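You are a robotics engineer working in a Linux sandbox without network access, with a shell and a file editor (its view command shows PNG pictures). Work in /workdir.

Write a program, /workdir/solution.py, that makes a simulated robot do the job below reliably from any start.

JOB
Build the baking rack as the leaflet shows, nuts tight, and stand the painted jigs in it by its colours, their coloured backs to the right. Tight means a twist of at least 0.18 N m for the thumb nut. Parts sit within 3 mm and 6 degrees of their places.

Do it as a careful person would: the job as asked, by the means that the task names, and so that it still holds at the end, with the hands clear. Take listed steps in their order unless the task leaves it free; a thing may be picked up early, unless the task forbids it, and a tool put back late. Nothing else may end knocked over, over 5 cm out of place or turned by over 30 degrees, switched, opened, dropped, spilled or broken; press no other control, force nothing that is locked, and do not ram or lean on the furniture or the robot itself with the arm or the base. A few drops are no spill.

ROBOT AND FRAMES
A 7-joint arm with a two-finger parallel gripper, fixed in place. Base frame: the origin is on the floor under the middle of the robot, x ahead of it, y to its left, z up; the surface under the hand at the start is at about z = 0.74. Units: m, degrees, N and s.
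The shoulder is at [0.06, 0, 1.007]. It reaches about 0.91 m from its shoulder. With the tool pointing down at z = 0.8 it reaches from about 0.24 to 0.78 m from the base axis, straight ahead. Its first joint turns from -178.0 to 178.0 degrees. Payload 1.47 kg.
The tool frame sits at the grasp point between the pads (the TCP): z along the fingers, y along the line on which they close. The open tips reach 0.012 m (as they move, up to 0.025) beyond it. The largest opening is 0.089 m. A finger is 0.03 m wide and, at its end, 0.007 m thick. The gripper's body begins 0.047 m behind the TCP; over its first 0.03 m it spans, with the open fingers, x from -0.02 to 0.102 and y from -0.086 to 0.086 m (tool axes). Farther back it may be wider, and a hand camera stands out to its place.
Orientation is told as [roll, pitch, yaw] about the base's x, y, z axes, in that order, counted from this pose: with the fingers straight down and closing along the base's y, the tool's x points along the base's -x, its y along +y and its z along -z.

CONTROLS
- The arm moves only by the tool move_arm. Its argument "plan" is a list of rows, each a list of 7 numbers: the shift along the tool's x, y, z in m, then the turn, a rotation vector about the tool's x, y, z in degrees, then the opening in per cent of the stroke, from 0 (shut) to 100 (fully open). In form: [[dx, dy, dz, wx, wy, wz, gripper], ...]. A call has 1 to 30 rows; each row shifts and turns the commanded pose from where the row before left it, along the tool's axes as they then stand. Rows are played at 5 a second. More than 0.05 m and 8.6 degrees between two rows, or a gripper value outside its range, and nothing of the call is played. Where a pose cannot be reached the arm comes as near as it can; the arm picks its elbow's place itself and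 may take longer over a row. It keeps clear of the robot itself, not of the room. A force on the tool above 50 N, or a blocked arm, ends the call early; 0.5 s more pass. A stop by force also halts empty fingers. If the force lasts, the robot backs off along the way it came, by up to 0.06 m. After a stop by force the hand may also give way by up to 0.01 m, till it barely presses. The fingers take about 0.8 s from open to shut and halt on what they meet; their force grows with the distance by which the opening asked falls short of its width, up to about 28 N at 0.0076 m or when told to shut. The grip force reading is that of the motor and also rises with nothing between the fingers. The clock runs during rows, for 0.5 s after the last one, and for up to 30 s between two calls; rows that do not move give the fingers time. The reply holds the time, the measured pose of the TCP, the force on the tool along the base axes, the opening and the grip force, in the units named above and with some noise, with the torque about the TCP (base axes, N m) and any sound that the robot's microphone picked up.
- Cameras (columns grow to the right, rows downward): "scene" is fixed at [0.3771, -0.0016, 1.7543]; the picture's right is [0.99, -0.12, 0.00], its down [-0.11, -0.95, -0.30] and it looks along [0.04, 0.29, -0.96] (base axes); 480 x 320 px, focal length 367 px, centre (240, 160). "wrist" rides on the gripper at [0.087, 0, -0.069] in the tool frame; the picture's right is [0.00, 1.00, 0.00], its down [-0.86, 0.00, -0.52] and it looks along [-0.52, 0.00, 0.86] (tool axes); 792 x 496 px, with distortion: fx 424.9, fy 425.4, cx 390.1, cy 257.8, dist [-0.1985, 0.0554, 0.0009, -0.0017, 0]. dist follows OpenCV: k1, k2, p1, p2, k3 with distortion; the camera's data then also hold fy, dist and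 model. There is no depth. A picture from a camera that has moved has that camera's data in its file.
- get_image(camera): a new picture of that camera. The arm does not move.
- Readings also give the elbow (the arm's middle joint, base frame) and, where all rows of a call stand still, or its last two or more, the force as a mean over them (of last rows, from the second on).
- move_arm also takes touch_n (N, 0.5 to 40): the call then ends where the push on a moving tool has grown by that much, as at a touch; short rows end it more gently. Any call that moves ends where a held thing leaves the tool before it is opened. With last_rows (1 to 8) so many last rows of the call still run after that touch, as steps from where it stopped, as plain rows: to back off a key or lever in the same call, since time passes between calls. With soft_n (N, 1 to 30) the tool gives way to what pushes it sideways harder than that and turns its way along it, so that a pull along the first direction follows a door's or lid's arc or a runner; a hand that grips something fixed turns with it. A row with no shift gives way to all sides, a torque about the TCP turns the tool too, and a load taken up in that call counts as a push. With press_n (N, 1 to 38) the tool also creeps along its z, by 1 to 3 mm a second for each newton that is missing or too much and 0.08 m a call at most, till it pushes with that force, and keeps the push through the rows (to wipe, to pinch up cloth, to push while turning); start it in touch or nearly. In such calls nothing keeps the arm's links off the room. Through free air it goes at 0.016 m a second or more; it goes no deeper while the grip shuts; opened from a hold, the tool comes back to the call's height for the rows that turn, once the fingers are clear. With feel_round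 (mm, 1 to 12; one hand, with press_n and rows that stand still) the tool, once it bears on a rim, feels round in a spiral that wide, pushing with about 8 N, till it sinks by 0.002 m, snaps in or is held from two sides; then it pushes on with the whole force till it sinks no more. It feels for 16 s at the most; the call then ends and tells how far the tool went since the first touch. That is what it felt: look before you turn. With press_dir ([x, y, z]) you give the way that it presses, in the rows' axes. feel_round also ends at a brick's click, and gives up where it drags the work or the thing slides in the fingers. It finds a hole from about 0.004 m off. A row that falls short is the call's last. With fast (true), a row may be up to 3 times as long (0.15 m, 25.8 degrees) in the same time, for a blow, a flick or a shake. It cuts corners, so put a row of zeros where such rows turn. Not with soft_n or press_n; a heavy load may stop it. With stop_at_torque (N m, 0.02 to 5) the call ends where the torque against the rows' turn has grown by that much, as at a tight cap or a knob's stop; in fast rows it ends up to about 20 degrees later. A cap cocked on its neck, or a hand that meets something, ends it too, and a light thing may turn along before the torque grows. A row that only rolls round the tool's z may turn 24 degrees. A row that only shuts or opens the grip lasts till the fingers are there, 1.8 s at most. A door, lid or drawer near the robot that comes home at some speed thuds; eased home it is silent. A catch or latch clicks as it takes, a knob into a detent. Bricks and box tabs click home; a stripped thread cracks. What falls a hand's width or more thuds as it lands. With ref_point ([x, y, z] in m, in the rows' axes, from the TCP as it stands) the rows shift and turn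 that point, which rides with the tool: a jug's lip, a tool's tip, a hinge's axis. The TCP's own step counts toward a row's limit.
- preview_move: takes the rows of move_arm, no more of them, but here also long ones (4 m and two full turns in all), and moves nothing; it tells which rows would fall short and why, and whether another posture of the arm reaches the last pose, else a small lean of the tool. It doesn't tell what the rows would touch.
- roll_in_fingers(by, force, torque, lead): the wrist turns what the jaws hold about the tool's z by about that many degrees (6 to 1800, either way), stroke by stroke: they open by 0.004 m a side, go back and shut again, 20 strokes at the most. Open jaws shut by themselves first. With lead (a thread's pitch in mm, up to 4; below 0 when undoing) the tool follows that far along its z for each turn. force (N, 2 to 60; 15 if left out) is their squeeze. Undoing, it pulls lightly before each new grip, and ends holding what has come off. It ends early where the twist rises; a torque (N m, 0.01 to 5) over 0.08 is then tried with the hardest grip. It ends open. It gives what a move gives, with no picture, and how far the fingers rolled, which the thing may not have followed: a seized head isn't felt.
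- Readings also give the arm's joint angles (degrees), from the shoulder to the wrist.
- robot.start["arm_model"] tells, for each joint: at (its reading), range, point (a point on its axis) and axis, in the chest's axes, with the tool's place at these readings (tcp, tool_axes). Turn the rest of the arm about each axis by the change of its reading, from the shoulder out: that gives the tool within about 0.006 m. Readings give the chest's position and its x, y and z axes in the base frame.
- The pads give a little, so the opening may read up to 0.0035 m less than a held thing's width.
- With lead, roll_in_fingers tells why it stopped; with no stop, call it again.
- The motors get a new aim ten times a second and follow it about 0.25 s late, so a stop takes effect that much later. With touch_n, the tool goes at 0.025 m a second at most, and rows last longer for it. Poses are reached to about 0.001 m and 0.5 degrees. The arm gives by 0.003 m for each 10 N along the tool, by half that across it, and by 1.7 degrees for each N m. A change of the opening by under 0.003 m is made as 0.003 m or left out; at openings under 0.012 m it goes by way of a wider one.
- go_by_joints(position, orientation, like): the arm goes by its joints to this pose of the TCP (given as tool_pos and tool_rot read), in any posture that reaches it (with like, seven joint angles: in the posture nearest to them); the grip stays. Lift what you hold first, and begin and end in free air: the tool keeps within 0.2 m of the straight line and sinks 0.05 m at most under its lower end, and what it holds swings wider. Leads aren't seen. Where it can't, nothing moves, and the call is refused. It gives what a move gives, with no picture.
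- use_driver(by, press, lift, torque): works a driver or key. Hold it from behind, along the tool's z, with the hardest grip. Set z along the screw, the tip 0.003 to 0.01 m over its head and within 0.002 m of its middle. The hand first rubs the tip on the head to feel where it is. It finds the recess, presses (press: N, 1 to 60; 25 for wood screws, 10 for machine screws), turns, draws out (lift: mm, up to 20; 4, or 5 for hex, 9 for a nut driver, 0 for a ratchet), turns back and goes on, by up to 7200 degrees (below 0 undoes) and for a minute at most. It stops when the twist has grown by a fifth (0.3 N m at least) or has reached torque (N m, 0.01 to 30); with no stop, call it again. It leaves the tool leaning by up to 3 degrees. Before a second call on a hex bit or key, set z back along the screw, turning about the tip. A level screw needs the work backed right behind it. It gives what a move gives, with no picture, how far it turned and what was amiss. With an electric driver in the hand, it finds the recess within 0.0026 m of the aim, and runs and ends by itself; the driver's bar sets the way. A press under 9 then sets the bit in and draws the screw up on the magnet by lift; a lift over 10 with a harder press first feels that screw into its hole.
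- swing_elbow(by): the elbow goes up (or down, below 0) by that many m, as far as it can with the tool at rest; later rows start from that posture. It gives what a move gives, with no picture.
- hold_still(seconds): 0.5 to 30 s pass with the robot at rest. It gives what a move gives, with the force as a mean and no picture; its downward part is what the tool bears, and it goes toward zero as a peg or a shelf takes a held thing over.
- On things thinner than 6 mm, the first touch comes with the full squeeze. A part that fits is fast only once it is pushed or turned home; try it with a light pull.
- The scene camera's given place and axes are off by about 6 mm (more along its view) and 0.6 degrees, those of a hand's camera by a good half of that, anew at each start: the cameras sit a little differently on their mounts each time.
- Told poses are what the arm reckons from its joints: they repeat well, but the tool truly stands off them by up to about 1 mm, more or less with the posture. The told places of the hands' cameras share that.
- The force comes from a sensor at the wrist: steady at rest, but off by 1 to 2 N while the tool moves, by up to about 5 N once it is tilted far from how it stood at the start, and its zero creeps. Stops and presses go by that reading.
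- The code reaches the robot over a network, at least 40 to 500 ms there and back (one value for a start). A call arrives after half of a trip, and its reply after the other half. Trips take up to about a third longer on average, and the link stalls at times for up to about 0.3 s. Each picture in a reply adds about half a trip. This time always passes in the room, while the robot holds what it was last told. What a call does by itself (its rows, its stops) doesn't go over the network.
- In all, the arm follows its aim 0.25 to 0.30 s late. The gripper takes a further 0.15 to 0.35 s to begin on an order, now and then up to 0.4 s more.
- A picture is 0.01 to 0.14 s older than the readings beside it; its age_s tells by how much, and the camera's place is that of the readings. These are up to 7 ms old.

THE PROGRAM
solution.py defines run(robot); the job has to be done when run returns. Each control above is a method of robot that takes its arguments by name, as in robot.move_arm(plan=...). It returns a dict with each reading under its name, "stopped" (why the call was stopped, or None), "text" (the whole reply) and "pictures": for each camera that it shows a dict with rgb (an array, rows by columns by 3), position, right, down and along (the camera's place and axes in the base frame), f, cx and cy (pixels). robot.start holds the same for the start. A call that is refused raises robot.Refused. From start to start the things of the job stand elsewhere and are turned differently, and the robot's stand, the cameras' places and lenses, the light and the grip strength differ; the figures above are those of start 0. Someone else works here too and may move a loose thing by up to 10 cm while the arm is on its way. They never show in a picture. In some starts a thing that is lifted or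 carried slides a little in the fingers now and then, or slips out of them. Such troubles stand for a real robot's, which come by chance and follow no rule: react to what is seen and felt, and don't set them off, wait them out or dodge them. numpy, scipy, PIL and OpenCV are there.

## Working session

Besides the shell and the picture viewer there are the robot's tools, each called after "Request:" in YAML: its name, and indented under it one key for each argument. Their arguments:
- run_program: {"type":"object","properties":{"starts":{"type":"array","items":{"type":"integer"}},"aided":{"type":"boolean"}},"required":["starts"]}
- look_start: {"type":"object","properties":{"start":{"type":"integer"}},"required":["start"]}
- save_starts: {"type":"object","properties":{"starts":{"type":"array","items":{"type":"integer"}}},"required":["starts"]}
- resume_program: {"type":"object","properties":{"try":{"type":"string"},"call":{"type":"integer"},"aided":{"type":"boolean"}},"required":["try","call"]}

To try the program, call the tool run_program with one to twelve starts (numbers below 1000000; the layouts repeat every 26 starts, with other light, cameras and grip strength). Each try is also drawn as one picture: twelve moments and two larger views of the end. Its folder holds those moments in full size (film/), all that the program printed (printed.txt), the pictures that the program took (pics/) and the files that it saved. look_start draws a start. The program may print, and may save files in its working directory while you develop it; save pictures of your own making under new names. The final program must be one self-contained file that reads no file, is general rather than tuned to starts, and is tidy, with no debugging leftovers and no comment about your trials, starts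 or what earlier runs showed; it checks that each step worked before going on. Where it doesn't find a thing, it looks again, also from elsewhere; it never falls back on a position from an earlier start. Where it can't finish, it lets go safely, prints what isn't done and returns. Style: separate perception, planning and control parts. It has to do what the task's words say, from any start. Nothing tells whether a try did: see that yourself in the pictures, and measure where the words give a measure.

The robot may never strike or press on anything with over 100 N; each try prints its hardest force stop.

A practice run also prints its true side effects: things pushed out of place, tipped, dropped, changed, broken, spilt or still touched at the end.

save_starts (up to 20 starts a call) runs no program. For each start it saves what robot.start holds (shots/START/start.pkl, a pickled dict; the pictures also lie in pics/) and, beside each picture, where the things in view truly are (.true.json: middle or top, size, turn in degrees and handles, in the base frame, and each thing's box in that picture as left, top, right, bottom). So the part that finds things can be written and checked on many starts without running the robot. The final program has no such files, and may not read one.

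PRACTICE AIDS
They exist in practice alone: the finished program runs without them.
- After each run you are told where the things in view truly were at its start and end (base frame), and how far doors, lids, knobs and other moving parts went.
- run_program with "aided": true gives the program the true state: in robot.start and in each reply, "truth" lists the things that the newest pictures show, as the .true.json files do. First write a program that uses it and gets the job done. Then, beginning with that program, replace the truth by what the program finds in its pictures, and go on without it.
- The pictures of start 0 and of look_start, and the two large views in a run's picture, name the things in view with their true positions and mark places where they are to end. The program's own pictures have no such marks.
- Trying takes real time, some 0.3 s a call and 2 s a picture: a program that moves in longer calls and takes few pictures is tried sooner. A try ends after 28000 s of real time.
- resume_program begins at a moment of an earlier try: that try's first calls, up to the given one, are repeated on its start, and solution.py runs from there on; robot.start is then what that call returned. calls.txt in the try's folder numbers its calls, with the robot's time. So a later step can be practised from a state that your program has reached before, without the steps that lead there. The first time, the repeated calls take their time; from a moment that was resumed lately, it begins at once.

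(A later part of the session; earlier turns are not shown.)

```bash
cd /workdir && tail -3 train*.log 2>/dev/null; ps aux | grep python | head; wc -l src/*
```

```text
agent    11866  0.0  0.0   4320  2648 ?        S    00:06   0:00 grep python
    23 src/00_head.py
    95 src/10_geometry.py
   325 src/20_shapes.py
    75 src/30_labeller.py
   240 src/35_views.py
   234 src/40_search.py
   239 src/45_scene.py
   287 src/50_reach.py
   442 src/55_grasps.py
   302 src/57_moves.py
    81 src/60_arm.py
   124 src/65_looking.py
   294 src/70_worker.py
   100 src/80_job.py
  2861 total
```

```bash
cd /workdir && cat src/80_job* src/70_worker*
```

```text
# ======================================================================================
# The job
# ======================================================================================

class Job:
    MOVES_PER_PLACE = 8
    TIME_LIMIT = 9000         # in seconds

    def __init__(self, robot):
        self.worker = Worker(robot)
        self.scene, self.steps = self.worker.scene, leaflet_steps()
        self.strategy, self.searches = None, 0

    def do(self):
        self.worker.first_survey()
        self.strategy = Strategy(self.worker.arm.kinematics, self.scene, self.steps)
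        for _ in range(3):
            for step in self.steps:
                if not self.complete(step) and step[0].shape is not JIG:
                    return
            if self.check_rack():
                return

    def complete(self, step):
        """Works on one step of the leaflet. Tells whether it is done."""
        patience = 6 + self.MOVES_PER_PLACE * len(self.take_stock(step))
        while (places := self.take_stock(step)) and patience > 0 and self.worker.arm.reading["t"] < self.TIME_LIMIT:
            try:
                patience -= 1 if self.work_toward(places) else 5
            except Stale as stale:
                patience -= 0.5
                self.safely(self.worker.rise)
                self.safely(self.worker.look_at, stale.spot, 2, 0.22)
            except Trouble as trouble:
                patience -= 1
                print(trouble)
                self.safely(self.worker.recover)
        return not places

    def safely(self, action, *arguments):
        try:
            action(*arguments)
        except Trouble as trouble:
            print(f"while sorting that out: {trouble}")
            self.worker.recover()

    def work_toward(self, places):
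        """Makes the next move and tells whether there was one. If not, it looks at the parts anew."""
        if self.scene.missing() > self.scene.lost or not self.strategy.parts_for(places):
            self.search()
        move = self.strategy.next_move(places)
        if move:
            self.worker.carry_out(move)
            return True
        print("no move was found for: " + ", ".join(place.name for place in places))
        for part in self.strategy.parts_for(places):
            self.worker.look_at(part.centre, 3, 0.17)
        return False

    def search(self):
        """Looks the whole work area over for missing parts, from other points each time."""
        self.searches += 1
        self.scene.update(self.worker.sweep(0.03 * np.sin(2.4 * self.searches), 1))
        self.scene.lost = self.scene.missing()

    def take_stock(self, step):
        """Counts the parts that were seen to sit at places of this step as built in; gives the open places."""
        for place in step:
            for part in filter(place.takes, self.scene.things):
                if (not place.part and part.views and misfit(part, place, self.scene.stand) < 1
                        and (part.shape is not NUT or part.tight)):
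                    place.part, part.built_in = part, True
                    part.pose = seated(part, place, self.scene.stand)
        return [place for place in step if not place.part]

    def check_rack(self):
        """Looks the finished rack over. Tells whether all jigs still stand in their places."""
        rows = [step for step in self.steps if step[0].shape is JIG]
        for place in itertools.chain(*rows):
            if place.part:
                place.part.built_in, place.part = False, None
        self.worker.look_at(self.scene.stand.centre + 0.07 * Z, 4, 0.2)
        return not any([self.take_stock(row) for row in rows])

    def leave(self):
        """Lets go, takes the hand clear and tells what is not done."""
        if self.worker.held:
            self.safely(self.worker.recover)
        self.worker.rise()
        undone = [place.name for step in self.steps for place in step if not place.part]
        print("Not done: " + ", ".join(undone) if undone else "The rack is built and all jigs stand in it.")


def run(robot):
    job = Job(robot)
    try:
        job.do()
    except Trouble as trouble:
        print(f"Giving up: {trouble}")
    job.leave()
# ======================================================================================
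# Control: handling the parts
# ======================================================================================

def unmoved(part, planned, leniency):
    """Whether the part is near enough to the pose for which a move was planned."""
    turned = (turn_between(part.pose, planned) / 1.5 if part.shape is JIG
              else turn_between(part.pose, planned) * 4 if part.shape in BARS
              else angle_between(part.pose[:3, 2], planned[:3, 2]))
    return distance(part.centre, replace(part, pose=planned).centre) < 3 * MM * leniency and turned < 8 * leniency


class Worker(Scout):
    """Carries out single moves. Each one ends with the hand empty and at the travel height."""

    NUT_TORQUE = 0.28         # N m, well over the 0.18 that counts as tight
    THREAD_PITCH = 1.0        # in millimetres
    DRAG_FORCE = 4.5
    STUD_PROBES = [(0, 0), (0, 1.8), (0, -1.8), (1.8, 0), (-1.8, 0), (1.8, 1.8), (-1.8, -1.8)]    # in millimetres
    SLOT_PROBES = [(0, 0), (0, 2), (0, -2), (0, 3.8), (0, -3.8)]

    def lower(self, tool, force=5.0, slowly=0.006, via=(), step=0.002):
        """Goes to the pose, feeling for a touch and slowly at the end. Tells how far it stopped short."""
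        arm = self.arm
        if distance(arm.aim[:3, 3], tool[:3, 3]) > slowly + 2 * MM:
            back = unit((arm.aim, *via)[-1][:3, 3] - tool[:3, 3])
            arm.move(*via, shifted(tool, slowly * back), step=0.015, touch_n=max(force, 6))
        else:
            arm.stopped = None
        if slowly and not arm.stopped:
            arm.move(tool, step=step, touch_n=force)
        self.check_hold()
        short = distance(arm.tool[:3, 3], tool[:3, 3])
        return short if arm.stopped or short > 2.5 * MM else 0.0

    def check_hold(self):
        if self.held and self.arm.width < 6 * MM:
            raise Trouble(f"the {self.held.name} slipped out of the fingers")

    def approach(self, move):
        """Brings the fingers to just over the part. Gives the tool's pose as the newest pictures have it."""
        arm, scene, part, station = self.arm, self.scene, move.part, move.pick
        planned = part.pose
        if arm.opening < FULL_OPENING:
            arm.set_opening(FULL_OPENING)
        self.travel(station, self.reach())
        self.confirm(move, planned)
        arm.set_opening(station.opening)
        over = shifted(station.tool, 0.025 * way_out(station.tool) + 0.012 * Z)
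        if self.lower(over, slowly=0):
            part.failed_picks.append(station.tool)
            raise Trouble(f"something is in the way of the {part.name}")
        self.confirm(move, planned)
        anchor = JIG_HEAD if part.shape is JIG else inverse(planned)[:3] @ station.tool @ (0, 0, 0.015, 1)
        shift = apply(part.pose, anchor) - apply(planned, anchor)
        turn = rotvec(part.pose[:3, :3] @ planned[:3, :3].T)[2] * (abs(planned[2, 2]) < 0.9 or part.shape in BARS)
        swivel = pose(p=apply(planned, anchor)) @ pose(rot(Z, np.degrees(turn))) @ pose(p=-apply(planned, anchor))
        return shifted(swivel @ station.tool, shift * (1, 1, 0) + max(shift[2], 0) * Z)

    def confirm(self, move, planned):
        """Takes a picture and raises Stale if the plan no longer fits what it shows."""
        part, scene = move.part, self.scene
        changed = scene.update([self.picture()])
        hand = hand_between(move.grasp.width if move.grasp else 0, move.pick.opening)
        crowded = changed and not Terrain(scene.others(part), scene.table, scene.robot).clears(
            move.pick.tool[None], hand, -MM)[0]
        if (part not in scene.things or not unmoved(part, planned, 1 + part.doubts / 2)
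                or (crowded and part.doubts < 4) or (part.quality < 0.15 and part.doubts < 2 and not part.built_in)):
            part.doubts += 1
            raise Stale(planned[:3, 3])

    def grip(self, move):
        arm, part = self.arm, move.part
        tool = self.approach(move)
        if self.lower(tool, 4, via=[shifted(tool, 0.025 * way_out(tool))]) > 3.5 * MM:
            part.failed_picks.append(tool)
            raise Trouble(f"the fingers met something beside the {part.name}")
        arm.set_opening(0)
        if abs(arm.width - move.grasp.width) > (5 if part.shape is JIG else 3.5) * MM:
            part.failed_picks.append(tool)
            if arm.width < 6 * MM and len(part.failed_picks) > 1:
                self.scene.things.remove(part)
            arm.set_opening(move.pick.opening)
            raise Trouble(f"the fingers missed the {part.name}")
        part.doubts, part.failed_picks = 0, part.failed_picks[-1:]
        off = (inverse(tool) @ arm.tool)[:3, 3] * (1, 0, 1)
        return move.grasp.carried @ pose(p=off)

    def let_go(self, opening):
        arm = self.arm
        arm.set_opening(opening)
        if self.held:
            self.held.pose, self.held.views = arm.tool @ inverse(self.hold), []
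        self.held = None
        arm.move(shifted(arm.aim, 0.03 * way_out(arm.aim)), step=0.008)
        self.rise()

    def carry_out(self, move):
        if isinstance(move, Transfer):
            self.transfer(move)
        elif isinstance(move, Tightening):
            self.grip(move)
            self.tighten(move.part, move.goal.pose)
            self.let_go(self.arm.opening)
            self.look_at(move.part.centre, span=0.17)
        elif isinstance(move, Roll):
            self.roll(move)
        elif move.grasp:
            self.pull(move)
        else:
            self.drag(move)

    # ---- sliding

    def drag(self, move):
        arm, part = self.arm, move.part
        tool = self.approach(move)
        arm.rest(3)
        press = {"press_n": max(1.0, self.DRAG_FORCE + arm.force[2]), "press_dir": (-arm.tool[2, :3]).tolist()}
        part.handled += 0.25
        if not self.lower(shifted(tool, -6 * MM * Z), 2, 0.014) or arm.tool[2, 3] > tool[2, 3] + 7 * MM:
            part.failed_picks.append(tool)
            raise Trouble(f"the fingers did not come to bear on the {part.name}")
        arm.rest(4, **press)
        before, shift = part.centre, move.end[:3, 3] - move.pick.tool[:3, 3]
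        arm.move(shifted(arm.aim, shift), step=0.004, **press)
        part.pose, part.views = shifted(part.pose, (arm.tool[:3, 3] - tool[:3, 3]) * (1, 1, 0)), []
        self.rise()
        self.look_at(part.centre)
        if distance(part.centre, before) < 0.4 * np.linalg.norm(shift):
            part.failed_picks.append(tool)

    def pull(self, move):
        arm, stand = self.arm, self.scene.stand
        stand.handled += 1
        self.grip(move)
        start = arm.tool
        arm.move(move.end, step=0.003, touch_n=20)
        self.scene.move_large(stand, level(arm.tool @ inverse(start) @ stand.pose, stand.pose[2, 3]))
        self.let_go(move.pick.opening)
        self.look_at(stand.centre, span=0.3)

    def roll(self, move):
        arm, bar = self.arm, move.part
        self.grip(move)
        correction = arm.tool @ inverse(move.way[0])
        arm.move(*[correction @ tool for tool in move.way[1:]], touch_n=15)
        self.lower(shifted(arm.aim, -Roll.LIFT * Z), 3, Roll.LIFT)
        arm.set_opening(move.pick.opening)
        arm.move(arm.aim @ pose(p=-0.03 * Z), step=0.008)
        self.rise()
        self.scene.things.remove(bar)
        self.look_at(bar.centre, 3, 0.27)

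    # ---- carrying

    def transfer(self, move):
        arm, part = self.arm, move.part
        self.hold = self.grip(move)
        self.held = part
        part.handled += 1
        arm.move(shifted(arm.aim, 0.03 * Z), step=0.005, touch_n=12)
        self.check_hold()
        if arm.stopped:
            part.failed_picks.append(move.pick.tool)
            self.let_go(move.pick.opening)
            raise Trouble(f"the {part.name} is caught on something")
        self.rise()
        self.look_at_held()
        goal = self.deliver(move.grasp.width, [move.goal], move.choices)
        if goal is None:
            raise Trouble(f"the {part.name} would not go into its place")
        self.look_at(part.centre, span=0.17)

    def look_at_held(self):
        self.check_hold()
        view = self.picture()
        self.hold, self.held.quality = find_hold(view, self.held.shape, self.hold)
        self.held.pose = view.tool @ inverse(self.hold)
        self.scene.update([view], self.held)

    def deliver(self, width, *choices, attempts=4):
        """Takes the held part to the best goal that the first workable choice offers and leaves it."""
        part = self.held
        for attempt in range(attempts):
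            planner = Planner(self.arm.kinematics, part, self.scene.others(part), self.scene.table)
            grasp = Grasp(self.hold, width)
            placings = (planner.placing(grasp, goals) for goals in choices)
            goal, station = next(filter(None, placings), (None, None))
            if goal is None:
                return None
            try:
                self.travel(station, planner.reach)
            except NoWay:
                continue
            self.check_hold()
            if not self.lower(shifted(station.tool, (goal.depth + 0.014) * Z), slowly=0):
                self.look_at_held()
                tool = goal.pose @ self.hold
                if distance(tool[:3, 3], station.tool[:3, 3]) < 5 * MM and turn_between(tool, station.tool) < 10:
                    if self.seat(goal, tool, attempt > 1):
                        self.leave_at(goal, station.opening)
                        return goal
                    if part.shape is JIG and by_the_edges(self.hold):
                        self.hold = on_facet(self.hold, -facet_of(self.hold))
            self.rise()
            self.look_at_held()
        return None

    def leave_at(self, goal, opening):
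        part = self.held
        if goal.final and part.shape is NUT:
            self.tighten(part, goal.pose)
        self.let_go(max(opening, self.arm.opening))
        if goal.base:
            part.pose = goal.pose @ goal.settling

    def seat(self, goal, tool, widely):
        """Lowers the held part to its goal. Tells whether it may be let go."""
        if goal.base is None:
            return self.lower(shifted(tool, -MM * Z), 3) < 8 * MM
        if self.held.shape is JIG:
            return any(self.probe(goal, tool, spot, goal.depth - 10 * MM, goal.depth - 8 * MM, 3.5)
                       and self.lower(self.over(goal, tool, spot, 0), 4, goal.depth) < 7.5 * MM
                       for spot in self.SLOT_PROBES[:5 if widely else 3])
        if self.held.shape is NUT:
            return any(self.probe(goal, tool, spot, THREAD_START - 3 * MM, (THREAD_START + goal.depth) / 2, 2.5)
                       for spot in self.STUD_PROBES)
        return self.onto_studs(goal, tool)

    @staticmethod
    def over(goal, tool, spot, height):
        return shifted(tool, goal.pose[:3, :3] @ (spot[0] * MM, spot[1] * MM, 0) * (1, 1, 0) + height * Z)

    def probe(self, goal, tool, spot, lowest, entered, force):
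        """Feels for the way in at a spot beside the aim. Tells whether the part came lower than `entered`."""
        arm, clear = self.arm, self.over(goal, tool, spot, goal.depth + 3 * MM)
        arm.move(shifted(arm.aim, (clear[2, 3] - arm.aim[2, 3]) * Z), clear, step=0.005, touch_n=8)
        self.lower(self.over(goal, tool, spot, lowest), force, goal.depth + 3 * MM, step=0.0012)
        return arm.tool[2, 3] - tool[2, 3] < entered

    def onto_studs(self, goal, tool):
        """Lowers a spacer or a bar over its studs, and feels round wherever it hangs."""
        arm = self.arm
        down = {"press_n": 5, "press_dir": (-tool[2, :3]).tolist()}
        arm.move(shifted(tool, (goal.depth + 4 * MM) * Z), step=0.005, touch_n=5)
        for height in (goal.depth - 7 * MM, min(goal.depth - 7 * MM, 0.5 * MM)):
            if self.lower(shifted(arm.aim, (tool[2, 3] + height - arm.aim[2, 3]) * Z), 5, 0.012) > 2.5 * MM:
                arm.rest(3, **down)
                if arm.tool[2, 3] - tool[2, 3] > max(height + MM, 3 * MM):
                    arm.rest(3, feel_round=3, **down)
                self.check_hold()
            if arm.tool[2, 3] - tool[2, 3] > goal.depth - 2 * MM:
                return False
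            if arm.tool[2, 3] - tool[2, 3] < 2 * MM:
                break
        return True

    def tighten(self, nut, seat):
        """Runs the nut down its stud until it takes the torque. The hand is round the nut."""
        arm = self.arm
        square = pose(axes_from(-Z, arm.tool[:3, 0]), (*seat[:2, 3], arm.tool[2, 3]))
        if distance(square[:3, 3], arm.tool[:3, 3]) > 2.5 * MM or turn_between(square, arm.tool) > 2.5:
            arm.set_opening((NUT_WIDTH + 9) * MM)
            arm.move(square, step=0.002)
            arm.set_opening(0)
        arm.rest(3, press_n=4)
        self.held = None
        for _ in range(4):
            arm.call("roll_in_fingers", by=1080, force=15, torque=self.NUT_TORQUE, lead=self.THREAD_PITCH)
            arm.opening = arm.width
            if arm.stopped or arm.tool[2, 3] < square[2, 3] - THREAD_START - 2.5 * MM:
                break
        nut.tight = "torque asked for" in (arm.stopped or "")
        nut.pose, nut.views = seat, []

    def recover(self):
        """After a mishap: sets down what the hand holds, clears off and looks at what is where."""
        arm, scene = self.arm, self.scene
        spot = np.append(arm.tool[:2, 3], scene.table)
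        if self.held and arm.width > 6 * MM:
            part = self.held
            self.rise()
            self.held.pose = arm.tool @ inverse(self.hold)
            planner = Planner(arm.kinematics, part, scene.others(part), scene.table)
            if self.deliver(round(arm.width, 3), table_goals(scene, planner)) is None:
                self.lower(shifted(arm.aim, (scene.table - self.hand().lowest(arm.aim)) * Z), 3)
                self.let_go(arm.width + 9 * MM)
            spot = part.centre
        elif self.held:
            scene.things.remove(self.held)
            self.held = None
        self.rise()
        self.look_at(spot, 3, 0.25)
```

```bash
cd /workdir && cat src/45_scene* src/65_looking* src/60_arm*; tail -3 net4.log 2>/dev/null; ls *.log
```

```text
# ======================================================================================
# Perception: the scene
# ======================================================================================

PART_COUNTS = {BAR: 2, LONG_SPACER: 2, SHORT_SPACER: 2, NUT: 4, JIG: 10}
BACKGROUND = FLOOR | TABLE | WOOD | PAPER | PLATE | BRIGHT_METAL | FLANK
ON_THE_TABLE = trust((2 * MM, 2 * MM, 0.1 * MM), (0.02, 0.02, 1))
RESTING = trust((6 * MM, 6 * MM, 0.01 * MM), (0.01, 0.01, 10))
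FAR_ON_THE_TABLE = trust((15 * MM, 15 * MM, 0.1 * MM), (0.02, 0.02, 10))


def find_hold(view, shape, hold):
    """The tool's pose in the frame of the part that it holds, and how well the picture bears it out."""
    axes, pivot = view.tool[:3, :3], view.tool @ pose(p=0.015 * Z)
    snug, slack = trust((0.5 * MM, 0.3 * MM, 0.5 * MM), (0.4, 1, 0.6), axes), trust((3 * MM, 0.3 * MM, 4 * MM), (1, 12, 1), axes)
    holds = [hold, on_facet(hold, -facet_of(hold))] if shape is JIG and by_the_edges(hold) else [hold]
    starts = [view.tool @ inverse(each) for each in holds]
    place, evidence = fit([view], shape, starts[0], snug, (6, 4, 3))
    to_beat = max(evidence.quality + 0.08, GOOD_FIT + 0.1)
    for (turn, slide), start in itertools.product(((0, 0), (0, 5), (15, 0), (-15, 0)), starts):
        slid = shifted(pivot @ pose(rot(Y, turn)) @ inverse(pivot) @ start, -slide * MM * Z)
        other = fit([view], shape, slid, slack, (20, 14, 9, 6, 4, 3))
        if other[1].quality > to_beat:
            (place, evidence), to_beat = other, other[1].quality + 0.03
    return inverse(place) @ view.tool if evidence.quality > GOOD_FIT else hold, evidence.quality


class Scene:
    """Where all things are, as far as the pictures have shown."""

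    def __init__(self, camera, robot):
        self.camera, self.robot = camera, robot
        self.table = NOMINAL_TABLE_HEIGHT
        self.things, self.stand, self.table_map = [], None, None
        self.lost = 0                             # how many parts the last search did not find

    def all(self, *shapes):
        return [thing for thing in self.things if thing.shape in shapes]

    def others(self, *things):
        return [thing for thing in self.things if thing not in things]

    def missing(self):
        return (sum(max(0, count - len(self.all(shape))) for shape, count in PART_COUNTS.items())
                - len(self.all(FALLEN_BAR)))

    def on_table(self, points):
        return self.table_map.at(points) > 0.018

    def in_work_area(self, points):
        inside = (self.table_map.at(points) > -0.02) & (np.linalg.norm(points - self.stand.centre, axis=-1) < 0.48)
        for board in self.all(OTHER_BOARD):
            inside &= (np.abs(apply(inverse(board.pose), points))[..., :2] > (0.064, 0.125)).any(axis=-1)
        for leaflet in self.all(LEAFLET):
            x, y, z = np.moveaxis(apply(inverse(leaflet.pose), points), -1, 0)
            inside &= (np.abs(x) > 0.21) | (y < 0.577 * z - 0.003)
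        return inside

    # ---- the first survey

    def find_stand(self, views, centre, radius):
        stands = [stand for stand in find_large(views, STAND, self.table, centre, radius) if stand.quality > 0.05]
        if stands:
            self.things, self.stand = stands[:1], stands[0]
        return bool(stands)

    def find_furniture(self, views):
        """Finds the large things round the stand, and with them the camera's true place."""
        def find(shape, tries, radius=0.42):
            return find_large(views, shape, self.table, self.stand.centre, radius, tries)

        exact = [self.stand] + find(HOLDER, 1) + [bar for bar in find(BAR, 3) if bar.quality > 0.1][:2]
        calibrate(self.camera, views, exact, (8, 6, 4, 3, 3))
        self.table = float(np.mean([thing.pose[2, 3] for thing in exact]))
        boards = sorted(find(PEG_BOARD, 2, 0.55), key=lambda board: distance(board.centre, self.stand.centre))
        for board in boards[1:]:
            board.shape = OTHER_BOARD
            board.pose = fit(views, OTHER_BOARD, board.pose, LEVEL, (16, 10, 6))[0]
        leaflets = [leaflet for leaflet in find(LEAFLET, 2, 0.8) if
                    leaflet.pose[:3, 1] @ unit(self.stand.centre - self.robot) > 0.5]
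        self.things = exact + boards + leaflets
        self.map_table(views)

    def map_table(self, views):
        """Maps how far each spot lies inside the table's edge."""
        plan = PlanMap(views, TABLE | WOOD, self.table, self.stand.centre, 0.55, FLOOR | PLATE | FINGER)
        wood = cv2.morphologyEx(np.uint8(plan.values > 0.3), cv2.MORPH_OPEN, np.ones((3, 3), np.uint8))
        _, parts, stats, _ = cv2.connectedComponentsWithStats(wood)
        largest = parts == 1 + stats[1:, cv2.CC_STAT_AREA].argmax()
        top = cv2.fillConvexPoly(np.zeros_like(wood), cv2.convexHull(cv2.findNonZero(np.uint8(largest))), 1)
        inward, outward = (cv2.distanceTransform(mask, cv2.DIST_L2, 5) for mask in (top, 1 - top))
        plan.values = (inward - outward) * plan.CELL
        self.table_map = plan

    # ---- keeping up with changes

    def update(self, views, held=None):
        """Brings the things into line with new views. Tells whether one of them had moved or gone."""
        changed = False
        for thing in self.others(held):
            if thing.shape in (STAND, HOLDER, *BARS) and not thing.built_in:
                changed |= self.follow_large(thing, views)
        for part in self.others(held):
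            if part.shape in SMALL_PARTS and not part.built_in:
                changed |= self.follow_part(part, views)
        if len(views) > 1:
            self.look_for_more(views)
        return changed

    def look_for_more(self, views):
        for shape in BARS:
            if len(self.all(*BARS)) < PART_COUNTS[BAR]:
                for bar in find_large(views, shape, self.table, self.stand.centre, 0.42, 4):
                    if bar.quality > GOOD_FIT and all(distance(bar.centre, other.centre) > 0.015
                                                      for other in self.all(*BARS)):
                        self.things.append(bar)
        shapes = [shape for shape in SMALL_PARTS if len(self.all(shape)) < PART_COUNTS[shape]]
        for part in discover(views, self.things, shapes, self.table, self.in_work_area, self.seats()):
            self.settle(part)
            self.things.append(part)

    def move_large(self, thing, place):
        """Moves a large thing, and with the stand all that is built onto it."""
        motion = place @ inverse(thing.pose)
        for rider in self.things:
            if rider is thing or (rider.built_in and thing is self.stand):
                rider.pose = rigid(motion @ rider.pose)

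    def follow_large(self, thing, views):
        bars = [bar for bar in self.all(BAR) if bar.built_in and thing is self.stand]
        riders = [(BAR, inverse(thing.pose) @ bar.pose) for bar in bars]
        blocks = Blocks(self.others(thing))
        lifted = thing.shape in BARS and (thing.pose[2, 3] > self.table + 2 * MM or not thing.views)

        def refit(start, prior, reaches):
            return fit(views, thing.shape, start, trust(3 * MM, 2) if lifted else prior, reaches, blocks, riders)

        place, evidence = refit(thing.pose, ON_THE_TABLE, (8, 5, 3, 3))
        if evidence.seen < 60:
            return False
        if evidence.quality < GOOD_FIT:
            starts = [thing.pose]
            if len(views) > 1:
                starts += [found.pose for found in find_large(views, thing.shape, self.table, thing.centre, 0.13)
                           if all(distance(found.centre, other.centre) > 0.015 for other in self.others(thing))]
            far = max((refit(start, FAR_ON_THE_TABLE, (24, 16, 10, 6, 4, 3)) for start in starts),
                      key=lambda result: result[1].quality)
            if far[1].quality > max(GOOD_FIT, evidence.quality + 0.25):
                place, evidence = far
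        thing.quality = evidence.quality
        if evidence.quality < GOOD_FIT:
            if thing.shape in BARS and evidence.quality < 0 and len(views) > 1:
                self.things.remove(thing)
            return evidence.quality < -0.1
        if place[2, 3] < self.table + 2 * MM and place[2, 2] > 0.998:
            place = level(place, place[2, 3])
        rim = thing.skin[::50]
        moved = np.linalg.norm(apply(place @ inverse(thing.pose), rim) - rim, axis=1).max()
        self.move_large(thing, place)
        thing.views = views[:1]
        return moved > 3 * MM

    def follow_part(self, part, views):
        blocks = Blocks(self.others(part))
        before = part.centre
        showing = [view for view in nearest_views(views, before, blocks, 4) if distance(view.eye, before) < 0.45]
        if not give_depth(showing, before):
            showing = [view for view in showing if distance(view.eye, before) < 0.3]
        if not showing:
            return False
        together = nearest_views(showing + part.views, part.centre, None, 4)

        def refit(some, reaches):
            return fit(some, part.shape, part.pose, LOOSELY if give_depth(some, before) else SAME_HEIGHT, reaches, blocks)

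        place, _ = refit(together, (7, 5, 3, 3))
        agreed = fit(showing, part.shape, place, reaches=(3,), blocks=blocks)[1]
        fresh, alone = place, agreed
        if agreed.quality < 0.65 and len(together) > len(showing):
            fresh, alone = refit(showing, (14, 9, 6, 4, 3))
        if alone.quality < GOOD_FIT + 0.1 and give_depth(showing, before):
            fresh, alone = max((fresh, alone), search_pose(showing, part.shape, part.centre, blocks, self.seats()),
                               key=lambda result: result[1].quality - 0.1 * (result[1] is not alone))
        apart = all(distance(replace(part, pose=fresh).centre, other.centre) > 0.008
                    for other in self.others(part) if other.shape in SMALL_PARTS)
        if agreed.quality > max(GOOD_FIT, alone.quality - 0.15):
            part.pose, part.views, part.quality = place, together, agreed.quality
        elif alone.quality > GOOD_FIT + 0.1 and alone.seen > 25 and apart:
            part.pose, part.views, part.quality = fresh, showing, alone.quality
        elif len(views) > 1 and share_showing(BACKGROUND, showing, part, blocks) > 0.35:
            self.things.remove(part)
            return True
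        else:
            part.views, part.quality = part.views or showing, agreed.quality
        if part.shape is JIG and len(part.views) > 1 and part.quality > GOOD_FIT:
            part.colour = jig_colour(part.views, part.pose)
        self.settle(part)
        return distance(before, part.centre) > 3 * MM

    def slots(self):
        """The mouths of all slots, each way round, with the thing that they are in."""
        mouths = [(holder, (x, y, HOLDER_HEIGHT)) for holder in self.all(HOLDER) for x, y in HOLDER_SLOTS]
        mouths += [(bar, (x, 0, BAR_HEIGHT)) for bar in self.all(BAR) for x in BAR_SLOTS]
        return [(base, pose(rot(Z, turn), np.array(at) * MM)) for base, at in mouths for turn in (0, 180)]

    def seats(self):
        return [base.pose @ mouth @ JIG_IN_SLOT for base, mouth in self.slots()]

    def ground_under(self, part):
        ground = self.table
        for thing in self.others(part):
            if thing.shape not in (*SMALL_PARTS, LEAFLET):
                for place, half in thing.shape.boxes:
                    local = apply(inverse(thing.pose @ place), part.centre)
                    if (np.abs(local[:2]) < half[:2]).all() and local[2] > half[2]:
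                        ground = max(ground, part.centre[2] - local[2] + half[2])
        return ground

    def settle(self, part):
        """A part that nearly rests on a level top, or stands in a slot, is taken to do so exactly."""
        ground, axis = self.ground_under(part), part.pose[:3, 2]
        if part.shape is not JIG:
            lying = part.shape is not NUT and abs(axis[2]) < 0.35
            resting = Z * np.sign(axis[2]) if abs(axis[2]) > 0.95 else unit(axis * (1, 1, 0)) if lying else axis
            rest = pose(turn_onto(axis, resting) @ part.pose[:3, :3], part.pose[:3, 3])
            gap = apply(rest, part.shape.skin)[:, 2].min() - ground
            if abs(gap) < 4 * MM:
                blocks = Blocks(self.others(part))
                rest, resting_fit = fit(part.views, part.shape, shifted(rest, -gap * Z), RESTING, (6, 4, 3), blocks)
                free_fit = fit(part.views, part.shape, part.pose, reaches=(3,), blocks=blocks)[1]
                if resting_fit.quality > free_fit.quality - 0.15 or angle_between(axis, resting) < 5:
                    part.pose = rest
        elif axis[2] > 0.9:
            for seat in self.seats():
                if distance(apply(seat, JIG_HEAD), part.centre) < 8 * MM and turn_between(seat, part.pose) < 40:
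                    turn = turn_onto(seat[:3, 2], axis) @ seat[:3, :3]
                    part.pose = pose(turn, part.centre - turn @ JIG_HEAD)
        elif 0 < (sunk := ground - part.skin[:, 2].min()) < 3 * MM:
            part.pose = shifted(part.pose, sunk * Z)
# ======================================================================================
# Control: travelling and looking
# ======================================================================================

class Scout:
    """Takes the hand about above the things, and keeps the scene up to date with its camera."""

    def __init__(self, robot):
        self.robot, self.arm = robot, Arm(robot)
        self.camera = WristCamera(robot.start)
        self.scene = Scene(self.camera, self.arm.kinematics.shoulder)
        self.held, self.hold = None, None         # the part in the fingers, the tool's pose in its frame

    def picture(self):
        return View(self.camera, self.robot.get_image(camera="wrist")["pictures"]["wrist"])

    def reach(self):
        return Reach(self.arm.kinematics, self.scene.others(self.held), self.scene.table)

    def hand(self):
        width = round(self.arm.width, 3)
        hand = hand_between(width, width)
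        return hand.holding(apply(inverse(self.hold), self.held.shape.skin)) if self.held else hand

    def rise(self):
        """Goes straight up to the travel height."""
        lack = self.scene.table + TRAVEL_HEIGHT - self.hand().lowest(self.arm.aim)
        if lack > 2 * MM:
            self.arm.move(shifted(self.arm.aim, lack * Z))

    def swing(self, posture, tool, splits=3):
        """Goes to a posture by the joints: in one go, else in parts, else by rows along the same way."""
        arm = self.arm
        try:
            arm.swing(posture, tool)
        except NoWay:
            middle = (arm.posture + posture) / 2
            if splits:
                self.swing(middle, arm.kinematics.tool_at(middle), splits - 1)
                self.swing(posture, tool, splits - 1)
            else:
                arm.move(arm.kinematics.tool_at(middle), tool, step=0.015)
        if arm.stopped:
            raise Trouble(f"stopped on the way ({arm.stopped})")

    def travel(self, station, reach):
        arm = self.arm
        way = reach.route(arm.posture, station.posture, self.hand())
        if way:
            for posture in way[:-1]:
                self.swing(posture, arm.kinematics.tool_at(posture))
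            self.swing(station.posture, station.above)
        if not way or distance(arm.tool[:3, 3], station.above[:3, 3]) > 5 * MM or turn_between(arm.tool, station.above) > 3:
            arm.kinematics.refused.append(station.posture)
            raise NoWay("there is no clear way for the arm")

    def views_of(self, target, count=2, span=0.2, headroom=TRAVEL_HEIGHT, earlier=(), near_side=False):
        """Pictures of the target from sides that differ from each other and from the earlier ones."""
        if self.arm.opening < FULL_OPENING:
            self.arm.set_opening(FULL_OPENING)
        reach, views = self.reach(), list(earlier)
        blocks = Blocks(thing for thing in self.scene.things if distance(thing.centre, target) > 0.03)
        options = reach.viewpoints(self.camera.mount, target, span, headroom, blocks)
        if near_side:
            outward = unit((target - self.arm.kinematics.shoulder) * (1, 1, 0))
            options = [(back, station) for back, station in options if back @ outward < 0.2]

        def cost(option):
            back, station = option
            apart = min((angle_between(back, view.eye - target) for view in views), default=90)
            return station.cost + np.abs(station.posture - self.arm.posture).max() / 100 + max(0, 38 - apart) / 6

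        while options and len(views) < len(earlier) + count:
            options.sort(key=cost)
            _, station = options.pop(0)
            try:
                self.travel(station, reach)
            except NoWay:
                continue
            views.append(self.picture())
        return views

    def look_at(self, target, count=2, span=0.2, earlier=()):
        self.scene.update(self.views_of(target, count, span, earlier=earlier))

    def spot(self, across, away):
        """A point on the table, from the stand along its edges: to the right and away from the robot."""
        stand = self.scene.stand.pose
        side = np.sign(stand[:3, 1] @ (stand[:3, 3] - self.arm.kinematics.shoulder))
        return apply(stand, (side * across, side * away, 0))

    def high_views(self, targets):
        return [view for target in targets for view in self.views_of(target, 2, 0.4, 0.29, near_side=True)]

    def find_stand(self):
        """Looks from high up where the scene camera points and, failing that, all round."""
        overview, shoulder = self.robot.start["pictures"]["scene"], self.arm.kinematics.shoulder
        eye, along = np.array(overview["position"]), np.array(overview["along"])
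        aim = eye + along * (self.scene.table - eye[2]) / along[2]
        for turn in (0, 30, -30, 65, -65, 100, -100):
            target = shoulder + rot(Z, turn) @ (aim - shoulder)
            views = self.high_views([target])
            calibrate(self.camera, views, [], (30, 20, 12, 6, 3))
            if self.scene.find_stand(views, target, 0.27):
                return views
        raise Trouble("the stand was not found")

    def first_survey(self):
        views = self.find_stand()
        views += self.high_views([self.spot(-0.15, 0.02), self.spot(0.33, 0.02)])
        self.scene.find_furniture(views)
        views += self.sweep(0.0, 1)
        self.scene.find_furniture(views)
        self.scene.update(views)

    def sweep(self, offset, count):
        """Pictures of the whole work area."""
        across = np.linspace(-0.26, 0.29, 6) + offset
        spots = [(x, -0.15 + offset) for x in across] + [(x, 0.05 + offset) for x in across[::-1]]
        views = []
        for spot in spots:
            last = views[-1:]
            views += self.views_of(self.spot(*spot), count, 0.27, earlier=last)[len(last):]
        return views
# ======================================================================================
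# Control: the arm
# ======================================================================================

class Trouble(Exception):
    """Something did not go as it was planned."""


class NoWay(Trouble):
    """The arm cannot go where it was to go."""


class Stale(Exception):
    """A picture shows that the things near a spot are not where the plan took them to be."""

    def __init__(self, spot):
        super().__init__()
        self.spot = spot


class Arm:
    """Moves the tool to poses in the base frame and keeps the newest readings."""

    def __init__(self, robot):
        self.robot = robot
        self.kinematics = Kinematics(robot.start)
        self.opening = FULL_OPENING               # as it was last asked for
        self.note(robot.start)
        self.aim = self.tool                      # the commanded pose, from which rows go on

    def note(self, reading):
        self.reading = reading
        self.tool = told_tool_pose(reading)
        self.posture = np.array(reading["joint angles"])
        self.width = reading["width"]
        self.force = np.array(reading["contact_force"])
        self.stopped = reading.get("stopped")

    def call(self, control, **arguments):
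        try:
            self.note(getattr(self.robot, control)(**arguments))
        except self.robot.Refused as refusal:
            raise NoWay(f"the robot refused a move ({refusal})") from refusal
        self.aim = self.tool

    def play(self, rows, **options):
        grip = float(np.clip(100 * self.opening / FULL_OPENING, 0, 100))
        for first in range(0, len(rows), 30):
            self.call("move_arm", plan=[[*map(float, row), grip] for row in rows[first:first + 30]],
                      **options)
            if self.stopped:
                break

    def move(self, *targets, step=0.025, **options):
        """Goes straight from target to target, `step` at most in a row."""
        rows, here = [], self.aim
        for target in targets:
            count = int(max(distance(here[:3, 3], target[:3, 3]) / step, turn_between(here, target) / 6)) + 1
            start = here
            for k in range(count):
                there = blend(start, target, (k + 1) / count)
                change = inverse(here) @ there
                rows.append([*change[:3, 3], *np.degrees(rotvec(change[:3, :3]))])
                here = there
        self.play(rows, **options)
        if not self.stopped and not {"press_n", "soft_n"} & set(options):
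            self.aim = here

    def rest(self, count=2, **options):
        self.move(*[self.aim] * count, **options)

    def set_opening(self, opening):
        self.opening = opening
        self.rest(1)

    def swing(self, posture, tool):
        angles = Rotation.from_matrix(tool[:3, :3] @ TOOL_DOWN).as_euler("xyz", degrees=True)
        self.call("go_by_joints", position=tool[:3, 3].tolist(), orientation=angles.tolist(),
                  like=posture.tolist())
        if not self.stopped:
            self.aim = tool
lab.log
mem.log
off1.log
off2.log
off3.log
train0.log
train1.log
train2.log
train3.log
train4.log
```

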